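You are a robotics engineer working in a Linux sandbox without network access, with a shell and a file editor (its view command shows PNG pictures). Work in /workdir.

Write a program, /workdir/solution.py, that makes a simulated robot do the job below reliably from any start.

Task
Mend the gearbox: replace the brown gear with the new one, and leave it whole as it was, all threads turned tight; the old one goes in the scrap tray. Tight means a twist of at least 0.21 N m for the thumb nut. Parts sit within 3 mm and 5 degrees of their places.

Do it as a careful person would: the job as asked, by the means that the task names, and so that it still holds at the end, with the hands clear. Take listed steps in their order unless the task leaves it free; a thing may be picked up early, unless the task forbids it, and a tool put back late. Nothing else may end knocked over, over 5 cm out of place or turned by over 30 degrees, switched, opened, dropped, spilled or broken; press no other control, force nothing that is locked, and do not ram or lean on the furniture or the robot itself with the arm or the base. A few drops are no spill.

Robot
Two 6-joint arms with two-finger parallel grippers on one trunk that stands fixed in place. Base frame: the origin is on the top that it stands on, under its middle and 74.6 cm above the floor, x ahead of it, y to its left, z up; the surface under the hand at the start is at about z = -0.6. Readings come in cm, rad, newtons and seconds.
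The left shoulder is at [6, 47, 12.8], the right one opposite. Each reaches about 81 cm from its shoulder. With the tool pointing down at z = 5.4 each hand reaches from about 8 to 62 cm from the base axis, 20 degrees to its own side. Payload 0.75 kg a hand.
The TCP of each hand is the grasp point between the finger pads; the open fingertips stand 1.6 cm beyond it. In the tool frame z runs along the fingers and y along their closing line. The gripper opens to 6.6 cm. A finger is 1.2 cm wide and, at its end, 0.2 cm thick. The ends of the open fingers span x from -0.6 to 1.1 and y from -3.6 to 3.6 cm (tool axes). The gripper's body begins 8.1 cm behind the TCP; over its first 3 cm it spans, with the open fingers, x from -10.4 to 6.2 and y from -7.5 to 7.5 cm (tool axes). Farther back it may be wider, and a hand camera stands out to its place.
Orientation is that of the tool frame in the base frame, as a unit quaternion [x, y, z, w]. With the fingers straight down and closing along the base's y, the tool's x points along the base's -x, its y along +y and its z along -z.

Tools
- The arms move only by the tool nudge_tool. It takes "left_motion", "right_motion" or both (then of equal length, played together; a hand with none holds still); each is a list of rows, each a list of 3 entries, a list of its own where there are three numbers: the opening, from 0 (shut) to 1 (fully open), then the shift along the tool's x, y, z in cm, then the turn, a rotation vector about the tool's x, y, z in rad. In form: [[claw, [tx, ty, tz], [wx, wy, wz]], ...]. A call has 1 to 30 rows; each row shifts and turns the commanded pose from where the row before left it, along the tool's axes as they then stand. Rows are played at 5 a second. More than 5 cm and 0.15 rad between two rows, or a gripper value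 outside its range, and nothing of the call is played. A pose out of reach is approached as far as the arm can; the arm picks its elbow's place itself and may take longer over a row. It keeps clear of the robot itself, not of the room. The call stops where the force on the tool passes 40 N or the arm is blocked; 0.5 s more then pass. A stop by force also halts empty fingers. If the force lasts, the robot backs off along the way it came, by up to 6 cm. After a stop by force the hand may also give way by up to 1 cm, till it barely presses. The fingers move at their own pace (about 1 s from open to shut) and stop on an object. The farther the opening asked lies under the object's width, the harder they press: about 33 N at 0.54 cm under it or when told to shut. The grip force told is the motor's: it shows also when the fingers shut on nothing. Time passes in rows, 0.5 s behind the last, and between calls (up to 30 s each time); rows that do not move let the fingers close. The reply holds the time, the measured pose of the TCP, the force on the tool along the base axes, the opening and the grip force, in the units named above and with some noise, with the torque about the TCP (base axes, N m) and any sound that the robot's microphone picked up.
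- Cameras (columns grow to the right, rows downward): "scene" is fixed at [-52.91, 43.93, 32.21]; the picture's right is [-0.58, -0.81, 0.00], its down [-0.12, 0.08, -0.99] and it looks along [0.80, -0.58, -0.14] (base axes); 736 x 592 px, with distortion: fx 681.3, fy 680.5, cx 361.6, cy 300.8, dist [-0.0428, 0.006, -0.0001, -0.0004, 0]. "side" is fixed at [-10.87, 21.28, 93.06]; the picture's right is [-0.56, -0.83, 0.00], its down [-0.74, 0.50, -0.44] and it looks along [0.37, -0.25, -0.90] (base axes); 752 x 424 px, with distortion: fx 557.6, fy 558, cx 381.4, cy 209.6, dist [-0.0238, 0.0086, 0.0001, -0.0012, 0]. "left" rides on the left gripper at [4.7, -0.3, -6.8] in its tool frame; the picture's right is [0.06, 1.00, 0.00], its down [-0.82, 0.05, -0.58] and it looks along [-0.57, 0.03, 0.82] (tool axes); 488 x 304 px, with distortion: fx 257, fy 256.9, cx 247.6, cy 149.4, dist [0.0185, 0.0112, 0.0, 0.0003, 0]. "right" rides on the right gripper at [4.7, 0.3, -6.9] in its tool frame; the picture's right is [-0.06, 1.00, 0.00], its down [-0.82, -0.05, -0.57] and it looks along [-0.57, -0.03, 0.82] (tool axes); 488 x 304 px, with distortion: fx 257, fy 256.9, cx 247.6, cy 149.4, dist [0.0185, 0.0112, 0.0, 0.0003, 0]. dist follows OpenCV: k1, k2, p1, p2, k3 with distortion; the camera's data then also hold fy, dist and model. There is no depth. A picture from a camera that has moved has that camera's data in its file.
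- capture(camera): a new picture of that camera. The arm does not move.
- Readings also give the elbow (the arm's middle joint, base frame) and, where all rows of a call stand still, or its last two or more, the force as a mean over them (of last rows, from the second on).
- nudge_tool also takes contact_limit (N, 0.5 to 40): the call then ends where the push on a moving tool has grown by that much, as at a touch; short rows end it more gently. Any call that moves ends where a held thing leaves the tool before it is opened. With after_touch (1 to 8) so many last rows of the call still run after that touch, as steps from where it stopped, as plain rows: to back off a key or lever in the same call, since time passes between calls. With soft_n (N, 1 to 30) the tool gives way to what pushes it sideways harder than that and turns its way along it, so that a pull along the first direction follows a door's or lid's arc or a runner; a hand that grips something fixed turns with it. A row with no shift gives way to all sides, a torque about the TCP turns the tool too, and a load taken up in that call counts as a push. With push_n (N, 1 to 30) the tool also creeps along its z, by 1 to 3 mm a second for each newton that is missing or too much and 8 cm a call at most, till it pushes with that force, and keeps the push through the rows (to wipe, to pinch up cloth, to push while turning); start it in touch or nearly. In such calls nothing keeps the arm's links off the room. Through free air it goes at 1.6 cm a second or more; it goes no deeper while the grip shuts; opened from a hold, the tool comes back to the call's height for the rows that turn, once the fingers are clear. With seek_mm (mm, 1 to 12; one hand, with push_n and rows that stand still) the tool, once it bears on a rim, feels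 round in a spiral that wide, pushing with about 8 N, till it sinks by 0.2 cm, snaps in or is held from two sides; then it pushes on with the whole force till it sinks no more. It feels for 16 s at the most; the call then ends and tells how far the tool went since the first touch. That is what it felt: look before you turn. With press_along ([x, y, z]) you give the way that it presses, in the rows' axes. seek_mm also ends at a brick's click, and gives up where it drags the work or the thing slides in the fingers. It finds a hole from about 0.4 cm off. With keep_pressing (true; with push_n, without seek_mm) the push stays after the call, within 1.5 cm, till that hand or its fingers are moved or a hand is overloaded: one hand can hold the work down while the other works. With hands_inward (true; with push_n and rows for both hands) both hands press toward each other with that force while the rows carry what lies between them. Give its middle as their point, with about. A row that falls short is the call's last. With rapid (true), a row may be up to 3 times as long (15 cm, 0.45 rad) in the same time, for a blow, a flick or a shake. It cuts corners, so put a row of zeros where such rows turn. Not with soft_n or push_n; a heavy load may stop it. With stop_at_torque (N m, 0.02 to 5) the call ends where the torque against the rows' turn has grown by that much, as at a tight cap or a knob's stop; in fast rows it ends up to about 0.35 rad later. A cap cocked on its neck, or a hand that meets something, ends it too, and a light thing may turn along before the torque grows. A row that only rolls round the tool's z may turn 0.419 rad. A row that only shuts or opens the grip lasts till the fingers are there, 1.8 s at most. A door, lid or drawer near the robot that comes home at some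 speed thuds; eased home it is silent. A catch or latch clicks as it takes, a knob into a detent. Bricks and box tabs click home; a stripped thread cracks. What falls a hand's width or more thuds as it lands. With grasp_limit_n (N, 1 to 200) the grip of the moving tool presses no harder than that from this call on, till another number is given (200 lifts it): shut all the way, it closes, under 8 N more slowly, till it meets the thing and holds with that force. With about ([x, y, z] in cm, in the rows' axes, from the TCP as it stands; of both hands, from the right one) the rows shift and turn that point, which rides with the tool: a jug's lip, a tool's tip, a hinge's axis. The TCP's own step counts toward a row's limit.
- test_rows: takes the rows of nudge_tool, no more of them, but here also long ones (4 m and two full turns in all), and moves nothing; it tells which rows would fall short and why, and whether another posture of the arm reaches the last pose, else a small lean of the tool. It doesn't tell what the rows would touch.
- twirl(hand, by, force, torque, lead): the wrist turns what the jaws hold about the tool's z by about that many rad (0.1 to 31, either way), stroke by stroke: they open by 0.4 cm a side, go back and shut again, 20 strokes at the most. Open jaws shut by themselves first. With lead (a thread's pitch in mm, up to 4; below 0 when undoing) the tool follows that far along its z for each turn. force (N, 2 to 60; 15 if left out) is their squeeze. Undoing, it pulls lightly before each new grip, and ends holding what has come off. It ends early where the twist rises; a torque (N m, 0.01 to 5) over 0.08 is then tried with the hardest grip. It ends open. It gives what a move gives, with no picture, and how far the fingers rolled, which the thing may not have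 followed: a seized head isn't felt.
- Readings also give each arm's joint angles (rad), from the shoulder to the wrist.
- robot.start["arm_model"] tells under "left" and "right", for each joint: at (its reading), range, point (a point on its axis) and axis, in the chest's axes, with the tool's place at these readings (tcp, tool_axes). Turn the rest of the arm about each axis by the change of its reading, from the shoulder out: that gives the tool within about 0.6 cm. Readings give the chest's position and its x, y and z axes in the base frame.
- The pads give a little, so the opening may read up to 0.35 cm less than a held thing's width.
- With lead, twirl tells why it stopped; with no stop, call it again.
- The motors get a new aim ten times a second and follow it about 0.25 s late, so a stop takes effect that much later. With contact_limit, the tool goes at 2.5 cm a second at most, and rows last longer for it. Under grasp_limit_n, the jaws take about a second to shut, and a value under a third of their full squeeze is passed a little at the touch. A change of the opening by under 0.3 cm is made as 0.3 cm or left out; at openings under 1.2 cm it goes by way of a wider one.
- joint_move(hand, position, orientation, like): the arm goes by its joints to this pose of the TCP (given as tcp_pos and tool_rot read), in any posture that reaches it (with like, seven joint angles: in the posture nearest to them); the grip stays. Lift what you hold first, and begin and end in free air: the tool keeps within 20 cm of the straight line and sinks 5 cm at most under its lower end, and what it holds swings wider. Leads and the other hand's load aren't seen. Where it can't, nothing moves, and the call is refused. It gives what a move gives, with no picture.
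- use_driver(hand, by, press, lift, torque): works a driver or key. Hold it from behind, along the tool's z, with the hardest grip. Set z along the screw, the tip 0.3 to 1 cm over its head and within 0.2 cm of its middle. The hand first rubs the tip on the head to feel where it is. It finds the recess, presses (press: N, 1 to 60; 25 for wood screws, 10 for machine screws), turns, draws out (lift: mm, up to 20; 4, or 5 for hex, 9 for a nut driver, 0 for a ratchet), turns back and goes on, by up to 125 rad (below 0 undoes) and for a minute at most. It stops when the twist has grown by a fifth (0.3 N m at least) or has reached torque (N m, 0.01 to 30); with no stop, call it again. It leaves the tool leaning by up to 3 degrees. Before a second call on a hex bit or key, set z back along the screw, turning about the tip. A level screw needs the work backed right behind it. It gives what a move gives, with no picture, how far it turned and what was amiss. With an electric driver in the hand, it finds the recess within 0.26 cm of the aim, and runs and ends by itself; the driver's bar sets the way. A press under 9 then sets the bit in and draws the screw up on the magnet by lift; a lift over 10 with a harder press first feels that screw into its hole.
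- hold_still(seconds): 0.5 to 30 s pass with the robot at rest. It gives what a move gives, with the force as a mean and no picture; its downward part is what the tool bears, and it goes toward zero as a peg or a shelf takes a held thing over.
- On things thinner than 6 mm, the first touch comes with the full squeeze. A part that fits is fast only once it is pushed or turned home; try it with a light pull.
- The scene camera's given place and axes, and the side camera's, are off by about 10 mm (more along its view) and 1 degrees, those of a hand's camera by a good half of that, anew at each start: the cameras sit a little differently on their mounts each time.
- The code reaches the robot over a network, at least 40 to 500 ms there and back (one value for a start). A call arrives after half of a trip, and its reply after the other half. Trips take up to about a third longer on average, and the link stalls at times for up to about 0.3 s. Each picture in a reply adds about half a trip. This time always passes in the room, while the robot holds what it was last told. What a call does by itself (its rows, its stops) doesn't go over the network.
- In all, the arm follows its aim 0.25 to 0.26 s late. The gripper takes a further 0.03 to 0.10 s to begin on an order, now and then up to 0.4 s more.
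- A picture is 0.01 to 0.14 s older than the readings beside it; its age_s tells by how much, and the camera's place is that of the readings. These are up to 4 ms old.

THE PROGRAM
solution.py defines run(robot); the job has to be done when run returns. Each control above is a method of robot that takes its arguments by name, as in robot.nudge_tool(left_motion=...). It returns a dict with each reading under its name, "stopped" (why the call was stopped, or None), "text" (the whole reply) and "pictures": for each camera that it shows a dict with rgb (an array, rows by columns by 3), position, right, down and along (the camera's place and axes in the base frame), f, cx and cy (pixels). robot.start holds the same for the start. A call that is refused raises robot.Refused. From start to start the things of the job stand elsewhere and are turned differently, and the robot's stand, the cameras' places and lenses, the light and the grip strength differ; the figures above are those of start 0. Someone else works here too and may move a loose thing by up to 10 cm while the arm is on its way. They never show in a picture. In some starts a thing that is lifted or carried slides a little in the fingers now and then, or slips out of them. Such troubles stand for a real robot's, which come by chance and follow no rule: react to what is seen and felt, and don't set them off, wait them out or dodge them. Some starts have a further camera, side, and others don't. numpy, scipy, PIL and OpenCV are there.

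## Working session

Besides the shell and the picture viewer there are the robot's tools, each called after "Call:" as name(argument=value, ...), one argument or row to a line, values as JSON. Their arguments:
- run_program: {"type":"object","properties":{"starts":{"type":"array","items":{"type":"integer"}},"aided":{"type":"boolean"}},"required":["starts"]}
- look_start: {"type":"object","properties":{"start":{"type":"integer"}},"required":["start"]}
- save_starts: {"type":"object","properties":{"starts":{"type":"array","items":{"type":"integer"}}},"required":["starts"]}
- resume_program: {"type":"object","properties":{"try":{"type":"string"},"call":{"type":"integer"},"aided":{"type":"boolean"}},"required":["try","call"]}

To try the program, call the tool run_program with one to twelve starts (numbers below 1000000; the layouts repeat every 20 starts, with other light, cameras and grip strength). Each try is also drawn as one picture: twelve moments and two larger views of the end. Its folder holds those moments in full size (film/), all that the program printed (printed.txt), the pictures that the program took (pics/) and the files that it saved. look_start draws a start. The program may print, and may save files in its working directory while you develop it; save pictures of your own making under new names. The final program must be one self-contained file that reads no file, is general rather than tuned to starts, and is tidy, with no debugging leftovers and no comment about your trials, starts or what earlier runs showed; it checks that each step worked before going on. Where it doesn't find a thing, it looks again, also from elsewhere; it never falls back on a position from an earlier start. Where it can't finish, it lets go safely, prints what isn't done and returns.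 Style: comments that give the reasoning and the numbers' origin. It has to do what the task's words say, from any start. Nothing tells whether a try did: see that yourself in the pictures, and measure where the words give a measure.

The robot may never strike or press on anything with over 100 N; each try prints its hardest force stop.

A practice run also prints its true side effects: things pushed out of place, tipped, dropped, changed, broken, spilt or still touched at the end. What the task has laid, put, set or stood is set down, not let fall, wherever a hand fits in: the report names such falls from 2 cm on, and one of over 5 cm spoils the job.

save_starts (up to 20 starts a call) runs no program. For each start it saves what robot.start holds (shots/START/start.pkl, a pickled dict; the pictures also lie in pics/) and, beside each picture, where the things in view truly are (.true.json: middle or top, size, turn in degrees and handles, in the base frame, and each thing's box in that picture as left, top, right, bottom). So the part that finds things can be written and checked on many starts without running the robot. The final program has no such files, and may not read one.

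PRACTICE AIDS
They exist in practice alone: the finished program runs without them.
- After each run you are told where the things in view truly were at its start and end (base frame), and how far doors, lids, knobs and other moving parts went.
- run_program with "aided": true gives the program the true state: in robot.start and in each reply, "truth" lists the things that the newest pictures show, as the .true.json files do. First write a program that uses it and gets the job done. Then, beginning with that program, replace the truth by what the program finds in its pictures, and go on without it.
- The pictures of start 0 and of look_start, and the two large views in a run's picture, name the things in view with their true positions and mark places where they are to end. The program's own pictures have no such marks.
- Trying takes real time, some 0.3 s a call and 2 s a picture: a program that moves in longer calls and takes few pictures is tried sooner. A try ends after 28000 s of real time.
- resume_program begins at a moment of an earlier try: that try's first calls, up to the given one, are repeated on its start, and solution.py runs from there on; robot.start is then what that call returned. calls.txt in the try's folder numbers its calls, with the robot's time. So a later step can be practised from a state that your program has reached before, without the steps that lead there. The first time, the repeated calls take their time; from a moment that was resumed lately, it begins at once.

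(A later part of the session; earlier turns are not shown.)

```bash
cd /workdir/dev && wc -l src/* *.py && cat src/10_math.py src/20_shape.py src/25_parts.py
```

```text
    77 src/10_math.py
   105 src/20_shape.py
   119 src/25_parts.py
   197 src/30_view.py
    32 src/35_fit.py
   197 src/40_arm.py
   161 src/50_cell.py
    94 src/55_find.py
   204 src/60_moves.py
   260 src/70_hands.py
   174 src/80_job.py
    15 build.py
    30 bundle.py
    79 dbg.py
     2 e1.py
    41 ec.py
     5 ed.py
    23 ex0.py
    30 geo.py
    27 kin0.py
    23 lib.py
    11 m1.py
    21 m2.py
    18 m3.py
    10 m4.py
     8 m5.py
    41 off.py
    33 rec.py
    15 sheet.py
     7 truth.py
  2059 total
import re

import cv2
import numpy as np
from scipy import ndimage
from scipy.spatial.transform import Rotation

# ----------------------------------------------------------------------------
# Poses are 4 x 4 matrices. Lengths are in cm, angles in rad.
# ----------------------------------------------------------------------------

DEG = np.pi / 180
DOWN = np.diag([-1.0, 1.0, -1.0, 1.0])  # fingers down, closing along y
inv = np.linalg.inv
norm = np.linalg.norm


def pose(position=(0, 0, 0), turn=(0, 0, 0)):
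    """A pose from a position and a rotation vector."""
    result = np.eye(4)
    result[:3, :3] = cv2.Rodrigues(np.array(turn, float))[0]
    result[:3, 3] = position
    return result


def upright(x=0.0, y=0.0, z=0.0, yaw=0.0):
    return pose((x, y, z), (0, 0, yaw))


def turn_of(frame):
    return Rotation.from_matrix(frame[:3, :3]).as_rotvec()


def yaw_of(frame):
    """Heading, read off the y axis so that it also serves a downward tool."""
    return np.arctan2(-frame[0, 1], frame[1, 1])


def tilt_of(frame):
    return np.arccos(np.clip(frame[2, 2], -1, 1))


def gap(goal, now):
    """The shift and the turn, along the outer axes, from one pose to another."""
    return np.r_[goal[:3, 3] - now[:3, 3], turn_of(goal[:3, :3] @ now[:3, :3].T)]


def nudged(frame, step):
    """The reverse of gap."""
    result = pose(turn=step[3:]) @ frame
    result[:3, 3] = frame[:3, 3] + step[:3]
    return result


def raised(frame, by):
    return upright(z=by) @ frame


def carry(frame, points):
    return np.asarray(points, float) @ frame[:3, :3].T + frame[:3, 3]


def wrap(angle, period=2 * np.pi):
    return (angle + period / 2) % period - period / 2


def unit(vectors):
    return vectors / np.maximum(norm(vectors, axis=-1, keepdims=True), 1e-9)


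def levelled(frame):
    return upright(*frame[:3, 3], yaw_of(frame))


def lattice(*axes):
    """All combinations of the given coordinates, one point to a row."""
    return np.stack(np.meshgrid(*axes, indexing="ij"), -1).reshape(-1, len(axes))
# ----------------------------------------------------------------------------
# Shapes: unions of convex solids, whose outlines are matched to the pictures.
# ----------------------------------------------------------------------------

TABLE, BLUE, RED, YELLOW, BROWN, WHITE, STEEL, BLACK, HOLE, FINGER, UNSURE = range(11)

# Typical RGB of each material in a hand camera, with the table's grey as 1.
COLOURS = np.array([
    (1.0, 1.0, 1.0), (0.42, 0.75, 1.02), (1.65, 0.45, 0.43), (1.55, 1.35, 0.3),
    (0.95, 0.62, 0.33), (1.8, 1.8, 1.7), (1.6, 1.6, 1.6), (0.42, 0.42, 0.42),
    (0.15, 0.15, 0.15), (0.3, 0.3, 0.3), (1.0, 1.0, 1.0)])


def lathe(material, profile, x=0.0, y=0.0, sides=24):
    """A round solid from its (radius, height) profile, bottom first."""
    angles = np.arange(sides) * 2 * np.pi / sides
    return material, np.array([
        np.c_[x + r * np.cos(angles), y + r * np.sin(angles), np.full(sides, z)]
        for r, z in profile])


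def rod(material, radius, low, high, x=0.0, y=0.0, sides=16):
    return lathe(material, [(radius, low), (radius, high)], x, y, sides)


def prism(material, corners, low, high):
    return material, np.array([np.c_[corners, np.full(len(corners), z)] for z in (low, high)])


def block(material, half_x, half_y, low, high, x=0.0, y=0.0, bevel=0.0):
    """A box; a bevel stands in for its rounded top and bottom edges."""
    signs = np.array([(1, 1), (-1, 1), (-1, -1), (1, -1)])
    levels = [(0, low), (0, high)]
    if bevel:
        levels = [(bevel, low), (0, low + bevel), (0, high - bevel), (bevel, high)]
    return material, np.array([
        np.c_[signs * (half_x - inset, half_y - inset) + (x, y), np.full(4, z)]
        for inset, z in levels])


def hole(radius, height, x=0.0):
    """A bore's mouth, as a dark film on the face."""
    return rod(HOLE, radius, height - 0.004, height + 0.004, x)


class Shape:
    """Convex solids, each given as a material and a stack of vertex rings."""

    def __init__(self, solids):
        vertices, planes, edges, self.first_face = [], [], [], []
        for number, (_, rings) in enumerate(solids):
            levels, sides = rings.shape[:2]
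            v0, f0 = len(vertices), len(planes)
            self.first_face.append(f0)
            vertices.extend(rings.reshape(-1, 3))
            middle = rings.mean((0, 1))
            faces = [rings[0], rings[-1]]
            for level in range(levels):
                for side in range(sides):
                    after, before = (side + 1) % sides, (side - 1) % sides
                    here, wall = v0 + level * sides, f0 + 2 + level * sides
                    below = wall - sides + side if level else f0
                    above = wall + side if level < levels - 1 else f0 + 1
                    edges.append((here + side, here + after, below, above, number))
                    if level < levels - 1:
                        faces.append(np.r_[rings[level, [side, after]],
                                           rings[level + 1, [after, side]]])
                        edges.append((here + side, here + sides + side, wall + before, above, number))
            for face in faces:
                centre = face.mean(0)
                normal = unit(np.cross(face - centre, np.roll(face, -1, 0) - centre).sum(0))
                normal *= np.sign(normal @ (centre - middle))
                planes.append(np.r_[normal, normal @ centre])
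        self.vertices, self.planes, self.edges = map(np.array, (vertices, planes, edges))
        self.materials = np.array([material for material, _ in solids])
        self.middles = np.array([rings.mean((0, 1)) for _, rings in solids])
        self.low, self.high = self.vertices.min(0), self.vertices.max(0)

    def outline(self, eye):
        """The edges between a face turned to the eye and one turned away."""
        front = self.planes[:, :3] @ eye > self.planes[:, 3]
        return self.edges[front[self.edges[:, 2]] != front[self.edges[:, 3]]]

    def cast(self, eye, rays):
        """For each ray the depth of its first hit (inf for none) and the solid hit."""
        depth, solid = np.full(len(rays), np.inf), np.zeros(len(rays), int)
        with np.errstate(divide="ignore", invalid="ignore"):
            a, b = (self.low - eye) / rays, (self.high - eye) / rays
            near = np.minimum(a, b).max(1) < np.maximum(a, b).min(1)
            if near.any():
                slope = (self.planes[:, :3] @ rays[near].T).astype(np.float32)
                reach = (self.planes[:, 3] - self.planes[:, :3] @ eye).astype(np.float32)[:, None] / slope
                enter = np.maximum.reduceat(np.where(slope < 0, reach, -np.inf), self.first_face)
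                leave = np.minimum.reduceat(np.where(slope >= 0, reach, np.inf), self.first_face)
                enter[(enter > leave) | (leave < 0)] = np.inf
                depth[near], solid[near] = enter.min(0), enter.argmin(0)
        return depth, solid

    def distance(self, points):
        """How far outside the points lie, at least."""
        rough = np.maximum(self.low - points, points - self.high).max(1)
        if rough.min() > 5:
            return rough
        outside = self.planes[:, :3] @ points.T - self.planes[:, 3:]
        return np.maximum.reduceat(outside, self.first_face).min(0)
# ----------------------------------------------------------------------------
# The parts, as measured in close pictures. The work frame is the gearbox's:
# on the table under the bar's middle, x from the wheel's end to the other.
# A part's own frame is in the middle of its foot.
# ----------------------------------------------------------------------------

STUD_X, PINION_X, GEAR_X, LARGE_X = 10.8, -5.5, -1.45, 4.6
GEAR_Z, BAR_Z, NUT_Z, WHEEL_Z = 1.4, 3.95, 4.95, 5.2  # the seats
PIN_TOP, STUD_TOP, SQUARE_TOP = 4.8, 5.95, 6.7
PINION_TEETH, GEAR_TEETH, LARGE_TEETH = 12, 20, 28
PITCH = 0.125  # of the studs' M8 thread
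TRAY_FLOOR = 0.4


def gear_solids(material, teeth, hub=1.1, phase=0.0):
    radius = teeth * 0.25 / 2  # module 2.5 mm
    tooth = [(radius - 0.35, -0.25, 0), (radius + 0.218, -0.073, 0),
             (radius + 0.218, 0.073, 0), (radius - 0.35, 0.25, 0)]
    return [rod(material, radius - 0.285, 0, 1.2, sides=teeth), rod(material, hub, 1, 2.4, sides=24)] + [
        prism(material, carry(upright(yaw=2 * np.pi * (k + phase) / teeth), tooth)[:, :2], 0, 1.2)
        for k in range(teeth)]


def finger(side, mask=False):
    """A finger in the tool's frame when shut; as a mask, with all that it may hide."""
    def solid(spare, *sections):  # each: x from, x to, y from, y to, z
        return UNSURE if mask else FINGER, np.array([
            [(x, side * y, z + spare) for x, y in (
                (back - spare, inner - spare), (front + spare, inner - spare),
                (front + spare, outer + spare), (back - spare, outer + spare))]
            for back, front, inner, outer, z in sections])

    wedge = (-0.123, 0.86, -0.01, 0.144, 1.465), (-2.539, 2.236, 0.633, 2.849, -5)
    shoulder = solid(0.1, (-1.7, 1.8, 0.7, 2.0, -3.2), (-2.5, 3.2, 0.8, 3.0, -5.4))[1]
    return Shape([solid(0.1 * mask, *wedge), (UNSURE, shoulder)])


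def hand_points(opening):
    """Balls (x, y, z, radius) round a hand's corners, in the tool's frame."""
    half = opening / 2
    right = [(x, half + y, z, radius) for xs, ys, z, radius in (
        ((-0.15, 0.9), (0.1,), 1.45, 0.1), ((-0.7, 1.2), (0.1, 0.75), 0, 0.2),
        ((-1.5, 1.6), (0.3, 1.6), -2, 0.3), ((-2.7, 2.8), (0.6, 2.9), -5, 0.5)) for x in xs for y in ys]
    right += [(x, y, z, 0.8) for xs, ys, zs in (
        ((-2.6, 2.6), (1.5, 4.5, 7.5), (-8.1, -11)),  # the rail
        ((3.5, 6.2), (1.2,), (-6.5, -9)),  # the camera
        ((-7, -10.4), (2.2,), (-10, -14)),  # the bracket opposite
        ((-3, 3), (3,), (-20,))) for x in xs for y in ys for z in zs]  # the wrist
    return np.r_[right, np.multiply(right, (1, -1, 1, 1))]


FINGERS = [finger(-1), finger(1)]
FINGER_MASKS = [finger(-1, True), finger(1, True)]
TIP = 1.5  # from the TCP to the fingertips
PAD = 0.33  # the middle of the fingertips along the tool's x

# In the base frame: the leaning mast, as wide as the controller keeps clear of it,
# and the arms' feet.
STAND = Shape(
    [rod(UNSURE, 5.2, -1, 5.5), (UNSURE, rod(UNSURE, 4.7, 0, 45)[1] + [[(0, 0, 0)], [(-15, 0, 0)]])]
    + [block(UNSURE, 16.5, 10.7, -1, 2.0, 1, y) for y in (-47, 47)]
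    + [block(UNSURE, 14.0, 7.0, 0, 16.0, -1, y) for y in (-47, 47)])
# From the middle of its lower edge; it leans back by 27 degrees, taken as 22 here.
LEAFLET = Shape([(UNSURE, np.array([block(UNSURE, 23, 10.0, 0, 0, y=9.5)[1][0],
                                    block(UNSURE, 23, 2.5, 27, 27, y=13)[1][0]]))])
PLATE = Shape(
    [block(BLUE, 12.98, 4.79, 0, 1.0, bevel=0.1), block(BLUE, 15.18, 1.17, 0, 0.35)]
    + [rod(UNSURE, 0.6, 0.3, 0.65, x) for x in (-14.1, 14.1)]
    + [rod(UNSURE, 0.87, 1, BAR_Z, x) for x in (-STUD_X, STUD_X)]
    + [lathe(STEEL, [(0.4, BAR_Z), (0.4, STUD_TOP - 0.13), (0.3, STUD_TOP)], x) for x in (-STUD_X, STUD_X)]
    + [rod(UNSURE, 0.4, 1, PIN_TOP, x) for x in (GEAR_X, LARGE_X)]
    + [rod(UNSURE, 0.7, 1, GEAR_Z, GEAR_X)])
BAR = Shape([block(STEEL, 12.2, 1.295, 0, 1.0, bevel=0.04), hole(0.76, 1.0, PINION_X)]
            + [hole(0.464, 1.0, x) for x in (-STUD_X, GEAR_X, LARGE_X, STUD_X)])
NUT = Shape([rod(BLACK, 1.495, 0.47, 1.7, sides=12), rod(BLACK, 0.9, 0, 0.6), hole(0.42, 1.7)])
WHEEL = Shape([lathe(RED, [(2.34, 1.645), (2.595, 1.9), (2.595, 2.5), (2.34, 2.757)], sides=40),
               block(RED, 1.25, 1.25, 0, 2.0),
               lathe(BLACK, [(0.695, 2.7), (0.695, 5.0), (0.495, 5.21)], 1.7)])
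OLD_GEAR = Shape(gear_solids(BROWN, GEAR_TEETH) + [hole(0.44, 2.4)])
NEW_GEAR = Shape(gear_solids(YELLOW, GEAR_TEETH) + [hole(0.44, 2.4)])
LARGE_GEAR = Shape(gear_solids(WHITE, LARGE_TEETH, phase=0.5))
PINION = Shape(gear_solids(YELLOW, PINION_TEETH, 1.0, 0.5) + [rod(UNSURE, 0.72, 2.4, SQUARE_TOP - GEAR_Z)])
TRAY = Shape([block(UNSURE, 6.5, 0.15, 0, 2.5, y=y) for y in (-4.85, 4.85)]
             + [block(UNSURE, 0.15, 5.0, 0, 2.5, x=x) for x in (-6.35, 6.35)]
             + [block(TABLE, 6.4, 4.9, 0, TRAY_FLOOR)])


class Part:
    """A thing and where it is believed to be: in the work frame, or in a hand."""

    def __init__(self, name, shape, period, seat=None, entry=0.0, grip_height=0.0, grip_width=0.0):
        self.name, self.shape = name, shape
        self.period = period  # the turn after which it looks the same
        self.seat = seat  # its pose in the whole gearbox
        self.entry = entry  # the height of the top of what it is put over
        self.grip_height, self.grip_width = grip_height, grip_width  # for the fingertips
        self.local, self.holder = seat, None

    @property
    def place(self):
        return self.holder.tool @ self.local if self.holder else self.local

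    @place.setter
    def place(self, frame):
        self.local = inv(self.holder.tool) @ frame if self.holder else frame

    def pass_to(self, holder):
        frame = self.place
        if self.holder:
            self.holder.load = None
        if holder:
            holder.load = self
        self.holder = holder
        self.place = frame

    def near_seat(self, height):
        """Whether it is on its pin, less than this far above its seat."""
        shift = self.place[:3, 3] - self.seat[:3, 3]
        return norm(shift[:2]) < 0.4 and -0.4 < shift[2] < height
```

```bash
cd /workdir/dev && cat src/40_arm.py src/70_hands.py
```

```text
# ----------------------------------------------------------------------------
# The arms
# ----------------------------------------------------------------------------

class Trouble(Exception):
    """A step did not work."""


class Chain:
    """An arm's kinematics, from robot.start["arm_model"]."""

    JOINTS = [0, 1, 3, 4, 5, 6]  # the third reading is a dummy

    def __init__(self, start, side):
        model = start["arm_model"][side]
        chest = pose(start["chest position"], turn_of(np.array(start["chest axes"]).T))
        self.zero = np.array(model["at"])[self.JOINTS]
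        self.limits = np.array(model["range"])[self.JOINTS]
        self.points = carry(chest, model["point"])[self.JOINTS]
        self.axes = unit(np.array(model["axis"])[self.JOINTS]) @ chest[:3, :3].T
        self.home = chest @ pose(model["tcp"], turn_of(np.array(model["tool_axes"]).T))

    def forward(self, joints):
        """The tool's pose and its Jacobian."""
        link, axes, points = np.eye(4), [], []
        for axis, point, angle in zip(self.axes, self.points, joints - self.zero):
            axes.append(link[:3, :3] @ axis)
            points.append(carry(link, point))
            hinge = pose(turn=axis * angle)
            hinge[:3, 3] = point - hinge[:3, :3] @ point
            link = link @ hinge
        tool = link @ self.home
        return tool, np.c_[np.cross(axes, tool[:3, 3] - points), axes].T

    def inverse(self, goal, joints):
        for _ in range(15):
            tool, jacobian = self.forward(joints)
            step = np.linalg.lstsq(jacobian, gap(goal, tool), rcond=1e-5)[0]
            joints = joints + step * min(1, 0.4 / (abs(step).max() + 1e-12))
            if abs(step).max() < 1e-5:
                break
        return joints


class Arm:
    """One arm, commanded by where its fingers truly are in the work frame."""

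    # How far each joint trails its command through friction (measured by
    # reversing it in small steps).
    SLACK = np.array([5.0, 7.5, 5.0, 2.0, 0.0, 3.5]) * 1e-3
    STRETCHED = 0.62  # the controller does not straighten the elbow much further
    OPEN = 6.6

    def __init__(self, cell, side, first_state):
        self.cell, self.side = cell, side
        self.outward = 1 if side == "left" else -1
        self.chain = Chain(cell.robot.start, side)
        # This arm's share of the cell's error state.
        bounds = first_state + np.array([0, 6, 8, 11, 17, 23])
        self.offsets, self.sag, self.foot, self.mount, self.play = map(slice, bounds, bounds[1:])
        # The fingertips are off by millimetres though the wrist is off by degrees,
        # so the errors of the first three joints must mostly make up for the wrist's.
        levers = self.chain.forward(self.chain.zero)[1][:3]
        self.coupling = np.eye(6)
        self.coupling[:3, 3:] = -0.8 * np.linalg.solve(levers[:, :3], levers[:, 3:])
        self.mounts = []  # the camera's given pose on the tool, once per picture
        self.lag = np.zeros(6)  # commanded less measured joint angles
        self.opening = self.OPEN
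        self.load = None  # the part in the fingers
        self.grey = 100.0  # the table's colour in the last picture
        self.read(cell.robot.start)
        self.played_at = self.joints

    def read(self, reply):
        side = self.side
        self.reading = pose(reply[side + "_tcp_pos"], Rotation.from_quat(reply[side + "_tool_rot"]).as_rotvec())
        # The pose is told more finely than the joint angles are.
        self.joints = self.chain.inverse(self.reading, np.array(reply[side + "_joint angles"])[Chain.JOINTS])
        self.width, self.squeeze = reply[side + "_grip_width"], reply[side + "_grasp_force"]
        self.force, self.torque = np.array(reply[side + "_wrist_force"]), np.array(reply[side + "_torque"])

    def bend(self, joints, state):
        """True less measured joint angles: zero errors, and sag that grows with the lever."""
        levers = self.chain.forward(joints)[1][2, 1:3] / 40
        return self.coupling @ state[self.offsets] + np.r_[0, state[self.sag] * levers, 0, 0, 0]

    def true_tool(self, joints, state):
        tool = self.chain.forward(joints + self.bend(joints, state))[0]
        return nudged(inv(upright(*state[:4])) @ pose(state[self.foot]) @ tool, state[self.play])

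    def true_mount(self, state):
        given = np.median(self.mounts, 0)
        return pose(given[:3], given[3:]) @ pose(state[self.mount][:3], state[self.mount][3:])

    @property
    def tool(self):
        return self.true_tool(self.joints, self.cell.state)

    def joints_for(self, goal, near):
        state = self.cell.state
        goal = pose(-state[self.foot]) @ self.cell.work @ nudged(goal, -state[self.play])
        joints = self.chain.inverse(goal, near)
        return joints - self.bend(joints, state)

    def posture(self, goal):
        """The joint angles, elbow up, that reach a pose with some room left; else None."""
        outer = self.cell.work @ goal
        first, last = self.chain.axes[[0, 5], 2]  # up or down, in the model's own posture
        bearing = [np.arctan2(*(frame[:2, 3] - self.chain.points[0, :2])[::-1]) for frame in (self.chain.home, outer)]
        swing = wrap(bearing[1] - bearing[0])
        roll = yaw_of(outer) - yaw_of(self.chain.home) - swing
        seed = np.array([self.chain.zero[0] + swing / first, 0.2, 1.6, 0, 1.35, self.chain.zero[5] + roll / last])
        joints = self.joints_for(goal, seed)
        joints[5] = wrap(joints[5])
        room = np.minimum(joints - self.chain.limits[:, 0], self.chain.limits[:, 1] - joints).min()
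        missed = abs(gap(goal, self.true_tool(joints, self.cell.state))).max()
        return joints if room > 0.08 and joints[2] > self.STRETCHED and missed < 0.02 else None

    def play_rows(self, commands, rest=1, **options):
        """Send commanded joint angles as rows; gives why it stopped, if it did."""
        before = self.chain.forward(self.joints + self.lag)[0]
        rows = []
        for joints in list(commands) + [commands[-1]] * rest:
            after = self.chain.forward(joints)[0]
            step = inv(before) @ after
            rows.append([float(np.clip(self.opening / self.OPEN, 0, 1)),
                         step[:3, 3].round(4).tolist(), turn_of(step).round(5).tolist()])
            before = after
        for first in range(0, len(rows), 30):
            stopped = self.cell.call("nudge_tool", **{self.side + "_motion": rows[first:first + 30]}, **options)["stopped"]
            self.lag = np.zeros(6) if stopped else commands[min(first + 29, len(commands) - 1)] - self.joints
            if self.load and self.width < self.load.grip_width - 0.7:
                lost = self.load
                lost.pass_to(None)
                raise Trouble("the %s slipped out of the fingers" % lost.name)
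            if stopped and "stop_at_torque" not in options:
                raise Trouble("the %s arm stopped: %s" % (self.side, stopped))
            if stopped:
                return stopped
        return None

    def move(self, goals, pace=3.0, free=True, rest=1, **options):
        """Go along straight lines through the goals, pace cm a row at most.

        Each joint's command leads by its slack in the way that it moves. In free
        air no joint can trail by more, which keeps the reckoned lag honest.
        """
        corners = [self.tool] + list(np.reshape(goals, (-1, 4, 4)))
        steps = [gap(b, a) for a, b in zip(corners, corners[1:])]
        costs = np.array([max(norm(s[:3]) / pace, norm(s[3:]) / 0.115, 1e-6) for s in steps])
        total = np.cumsum(costs)
        speeds = np.ones(int(np.ceil(total[-1])))
        if len(speeds) > 1:
            speeds = np.r_[0.5, speeds[1:], 0.55, 0.2]  # ease in and out
        joints, lag, commands = self.joints, self.lag, []
        for mark in np.cumsum(speeds) / speeds.sum() * total[-1]:
            leg = min(np.searchsorted(total, mark), len(steps) - 1)
            share = 1 - (total[leg] - mark) / costs[leg]
            target = self.joints_for(nudged(corners[leg], steps[leg] * share), joints)
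            change = target - joints
            lag = lag + np.clip(abs(change) / 1e-3, 0, 1) ** 2 * (np.sign(change) * self.SLACK - lag)
            lag = np.clip(lag, -self.SLACK, self.SLACK)
            joints = target
            commands.append(joints + lag)
        if abs(self.lag).max() > 0.025:
            commands.insert(0, self.joints)  # first let go of a push
        stopped = self.play_rows(commands, rest, **options)
        if free:
            self.lag = np.clip(self.lag, -self.SLACK, self.SLACK)
        return stopped

    def settle(self, goal, within=0.07, height=0.2, tries=6):
        """Creep up to a pose in free air; gives whether it got there.

        The wrist joints stick and then jump, so small shifts are left to the others.
        """
        for attempt in range(tries + 1):
            error = gap(goal, self.tool)
            square = norm(error[3:]) < 0.9 * DEG
            done = square and norm(error[:2]) < within and abs(error[2]) < height
            if done or attempt == tries:
                dbg("settle", attempt, error[:3], error[3:] / DEG)  #DBG
                return done
            if not square or norm(error[:3]) > 0.8:
                self.move(goal, pace=1.0)
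                continue
            change = np.linalg.solve(self.chain.forward(self.joints)[1][:3, :3],
                                     self.cell.work[:3, :3] @ error[:3])
            lag = self.lag.copy()
            worth = abs(change) > np.minimum((0.0007, 0.001, 0.0015), 0.99 * abs(change).max())
            lag[:3] = np.where(worth, change + np.sign(change) * self.SLACK[:3], lag[:3])
            self.play_rows([self.joints + lag])
            self.lag = np.clip(self.lag, -self.SLACK, self.SLACK)

    def grip(self, opening, **options):
        self.opening = opening
        self.play_rows([self.joints + self.lag], **options)
# ----------------------------------------------------------------------------
# Taking, setting down, fitting and screwing
# ----------------------------------------------------------------------------

class Fitter(Scout):
    """The steps in which a hand touches something."""

    # The task asks for 0.21 N m, the reading is good to about 0.04, and the
    # fingers slip round a nut at about 0.55.
    TIGHT = 0.34

    @staticmethod
    def grasp(part, place, turn):
        """The tool's pose for holding a part at a place, turned against it."""
        return place @ upright(z=part.grip_height + TIP, yaw=turn) @ DOWN @ upright(-PAD)

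    @staticmethod
    def opening_for(part):
        return min(part.grip_width + 1.8, Arm.OPEN)

    @staticmethod
    def lift_for(part, place):
        """How far a part has to rise from a place to be free."""
        on_pin = norm((place - part.seat)[:2, 3]) < 1
        return max(part.entry - place[2, 3], 0) + 1.7 if on_pin else 2.5

    def strain(self, arm, part, place, turn):
        """How awkward it is to hold a part at a place like this; infinite if it can't be done."""
        tool = self.grasp(part, place, turn)
        postures = [arm.posture(raised(tool, self.lift_for(part, place) + 1.5))]
        postures.append(None if postures[0] is None else arm.posture(tool))
        if postures[1] is None:
            return np.inf
        balls = hand_points(self.opening_for(part))
        room = self.clearance(carry(tool, balls[:, :3]), [part]) - balls[:, 3]
        if room.min() < 0:
            return np.inf
        cramped = np.maximum(3 * balls[:, 3] - room, 0).max()
        stretched = max(1.0 - postures[0][2], 0) + max(abs(postures[1][5]) - 2.5, 0)
        # The camera should face the plate's middle, whose outline guides the hand.
        facing = -tool[:2, 0] @ unit((0.1, 0) - place[:2, 3]) * min(norm(place[:2, 3]) / 5, 1)
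        across = tool[1, 0] ** 2 * (norm(place[:2, 3]) < 5)
        return cramped + 3 * stretched + 0.4 * (1 - facing + across)

    def resting(self, part):
        """A part's pose without the small tilts that are only errors of sight."""
        return levelled(part.place) if tilt_of(part.place) < 5 * DEG else part.place

    def take(self, arm, part, turn):
        """Close the fingers on a part, looking at it on the way down."""
        heading = yaw_of(part.place) + turn
        above = part.shape.high[2] - part.grip_height
        arm.opening = self.opening_for(part)
        self.go(arm, raised(self.grasp(part, self.resting(part), turn), above + 2.5))
        if not self.locate(self.look(arm), part, 0.5, 0.25, 0.03, any_yaw=part.period < 1):
            raise Trouble("the %s is not where it was" % part.name)
        if part in (self.old, self.new):
            turn = heading - yaw_of(part.place)
        for height, within in ((2.2, 0.15), (0, 0.08)):
            goal = raised(self.grasp(part, self.resting(part), turn), height)
            arm.move(goal, 0.6)
            arm.settle(goal, within, 0.12 + height / 10, 4)
            if norm((goal - arm.tool)[:3, 3]) > 0.4:
                raise Trouble("the hand does not get to the %s" % part.name)
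            if height and not self.locate(self.look(arm), part, 0.2, 0.15, 0.03):
                raise Trouble("the %s is not where it was" % part.name)
        self.shut(arm, part)
        self.check_load(arm)

    def shut(self, arm, part):
        arm.grip(0)
        dbg_state(arm, part, "shut")  #DBG
        if abs(arm.width - part.grip_width) > 0.4:
            raise Trouble("the fingers did not close on the %s" % part.name)
        part.pass_to(arm)

    def check_load(self, arm):
        """See how the part sits in the fingers; it may have slid."""
        part, view = arm.load, self.look(arm)
        if not (self.locate(view, part, 0.15, 0.15, 0.04, need=0.7)
                or self.locate(view, part, 0.4, 0.5, 0.15, any_yaw=part.period < 1, need=0.5)):
            raise Trouble("the %s does not sit well in the fingers" % part.name)

    def lift(self, arm):
        part = arm.load
        goal = raised(arm.tool, self.lift_for(part, part.place))
        arm.move(goal, 0.35, contact_limit=25)
        dbg_state(arm, part, "lifted")  #DBG
        if goal[2, 3] - arm.tool[2, 3] > 1.1:
            raise Trouble("the %s does not come free" % part.name)

    def lower(self, arm, target, shakes=0):
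        """Press the held part down to its target; gives whether it got there.

        The arm is a spring of about 20 N/cm, so aiming at most 1 cm below where the
        part is bounds the push. Where it sticks, it is circled and twisted ever more
        widely under that push, till chamfers or teeth find each other.
        """
        part, stalls = arm.load, 0
        for _ in range(30):
            left = part.place[2, 3] - target[2, 3]
            aim = raised(target, max(left - (1.0 if stalls else 0.8), -0.6 if shakes else -0.3))
            radius, twist = 0.09 * stalls, stalls * min(0.13 / part.shape.high[0], 3 * DEG)
            way = [upright(radius * np.cos(angle), radius * np.sin(angle)) @ aim @ upright(yaw=twist * np.sin(1.5 * angle))
                   for angle in np.linspace(0, 4 * np.pi, 25) if stalls and shakes]
            arm.move([place @ inv(part.local) for place in way + [aim]], 0.2, free=False)
            dbg_state(arm, part, "lower %d" % stalls)  #DBG
            now = part.place[2, 3] - target[2, 3]
            if now < 0.1 or (now < 0.28 and left - now < 0.1):
                return True
            stalls = stalls + 1 if left - now < 0.25 else 0
            if stalls > max(shakes, 1):
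                return not shakes and now < 0.6
        return False

    def let_go(self, arm):
        """Ease the push, open, and leave upward."""
        part = arm.load
        arm.move(arm.tool)
        part.pass_to(None)
        arm.grip(self.opening_for(part))
        arm.move(raised(arm.tool, part.shape.high[2] - part.grip_height + 2), 0.8)
        if not self.locate(self.look(arm), part, 0.2, 0.3, 0.04, any_yaw=part.period < 1):
            raise Trouble("the %s did not stay where it was put" % part.name)

    def set_down(self, arm, target):
        part = arm.load
        self.go(arm, raised(target, 2.0) @ inv(part.local))
        self.check_load(arm)
        arm.move(raised(target, 0.8) @ inv(part.local), 0.4)
        if not self.lower(arm, target):
            raise Trouble("the %s met something on its way down" % part.name)
        self.let_go(arm)

    def line_up(self, arm, target):
        """Bring the held part to just above its pin, to about half a millimetre."""
        part = arm.load
        over = raised(target, part.entry - target[2, 3])
        self.go(arm, raised(over, 1.7) @ inv(part.local))
        for _ in range(2):
            self.check_load(arm)
            arm.settle(raised(over, 0.45) @ inv(part.local), 0.05, 0.2, 5)
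        dbg_state(arm, part, "lined up")  #DBG
        if norm((part.place - target)[:2, 3]) > 0.3:
            raise Trouble("the %s does not get over its place" % part.name)

    def fit(self, arm, target):
        part = arm.load
        self.line_up(arm, target)
        seated = self.lower(arm, target, shakes=4)
        self.check_load(arm)
        if not (seated and part.near_seat(0.35)):
            raise Trouble("the %s does not go home" % part.name)

    def sweep(self, arm, nut):
        """The headings, an eighth of a turn apart, through which a hand can turn a nut.

        The opening reads least, and the grip is firmest, at such headings halfway
        between those of the nut's own axes.
        """
        runs, last = [[]], np.inf
        for heading in yaw_of(nut.place) + (np.arange(16) + 0.5) * np.pi / 4:
            if max(self.strain(arm, nut, nut.seat, heading + more) for more in (-0.15, 0.15)) == np.inf:
                runs.append([])
                continue
            roll = arm.posture(self.grasp(nut, nut.seat, heading))[5]
            if abs(roll - last) > 1.5:  # the wrist's stop lies between
                runs.append([])
            runs[-1].append(heading)
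            last = roll
        return max(runs, key=len)[:7]

    def swing(self, arm, nut, first, last, rise=0.0, **options):
        """Turn the hand round a stud; if it holds the nut, follow the thread."""
        low = nut.place[2, 3] + rise
        high = low + (last - first) / (2 * np.pi) * PITCH * (arm.load is nut)
        count = int(abs(last - first) / 0.1) + 2
        hold = inv(nut.local) if arm.load else self.grasp(nut, np.eye(4), 0)
        way = [upright(*nut.seat[:2, 3], height, heading - yaw_of(hold)) @ hold
               for heading, height in np.linspace((first, low), (last, high), count)]
        stopped = arm.move(way, free=not arm.load, **options)
        if not arm.load:
            arm.settle(way[-1], 0.12, 0.12, 4)
        return stopped

    def regrip(self, arm, nut, first, last):
        nut.pass_to(None)
        arm.grip(self.opening_for(nut))
        self.swing(arm, nut, first, last)
        self.shut(arm, nut)

    def pull(self, arm, nut):
        """Whether a nut follows a pull of some 15 N; on its thread it gives 1 mm at most."""
        tool = arm.tool
        arm.move(raised(tool, 0.8), 0.25, free=False, rest=2)
        dbg_state(arm, nut, "pull")  #DBG
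        if arm.tool[2, 3] - tool[2, 3] > 0.25:
            return True
        arm.move(tool, free=False)
        return False

    def unscrew(self, arm, nut):
        """Ends with the nut in the fingers, off its thread."""
        headings = self.sweep(arm, nut)
        if len(headings) < 2:
            raise Trouble("there is no room to turn the thumb nut")
        first, last = headings[0], headings[-1]
        self.take(arm, nut, first - yaw_of(nut.place))
        for _ in range(int(10 * 2 * np.pi / (last - first))):  # the stud has 8 turns at most
            self.swing(arm, nut, first, last)
            self.check_load(arm)
            if nut.place[2, 3] > NUT_Z + 0.5 and self.pull(arm, nut):
                return
            self.regrip(arm, nut, last, first)
        raise Trouble("the thumb nut does not come off")

    def screw_on(self, arm, nut):
        """Start the held nut on its stud, run it down and tighten it."""
        threaded = nut.near_seat(0.9)
        headings = self.sweep(arm, nut)
        if len(headings) < 2:
            raise Trouble("there is no room to turn the thumb nut")
        first, last = headings[-1], headings[0]
        if threaded:
            heading = last + (yaw_of(arm.tool) - last + 0.4) % (2 * np.pi) - 0.4
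        else:
            target = nut.seat @ upright(yaw=first + yaw_of(nut.place) - yaw_of(arm.tool))
            self.line_up(arm, target)
            arm.move(raised(target, 0.3) @ inv(nut.local), 0.2, free=False)
            dbg_state(arm, nut, "on stud")  #DBG
            self.swing(arm, nut, first, last, rise=-0.4)
            self.check_load(arm)
            if not nut.near_seat(0.95) or self.pull(arm, nut):
                raise Trouble("the thumb nut's thread does not take")
            heading = last
        # The wrist's own friction shows in the torque; the free turns tell how much.
        free, twist, stopped, turned = [], 0.0, False, 0.0
        while turned < 10 * 2 * np.pi:
            if heading < last + 0.02:
                self.regrip(arm, nut, heading, first)
                self.check_load(arm)
                heading = first
            # Once the nut bears, 4 degrees add about 0.06 N m.
            step = min(4 * DEG if stopped or twist > 0.1 else np.pi / 2, heading - last)
            before = yaw_of(arm.tool)
            stopped = self.swing(arm, nut, heading, heading - step, rest=2,
                                 **({"stop_at_torque": 0.13} if step > 0.1 else {}))
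            step = wrap(before - yaw_of(arm.tool)) if stopped else step
            heading, turned = heading - step, turned + max(step, 0.2)
            twist = arm.torque[2] - np.median(free + [0.1])
            dbg_state(arm, nut, "twist %.2f" % twist)  #DBG
            if twist < 0.1 and step > 0.5 and not stopped:
                free.append(arm.torque[2])
            if twist > self.TIGHT - 0.05:
                readings = [self.call("hold_still", seconds=0.5)[arm.side + "_torque"][2] for _ in range(3)]
                twist = np.mean(readings) - np.median(free + [0.1])
                dbg("held twist", twist, readings, np.median(free + [0.1]))  #DBG
                if twist > self.TIGHT:
                    return twist
        raise Trouble("the thumb nut does not get tight")
```

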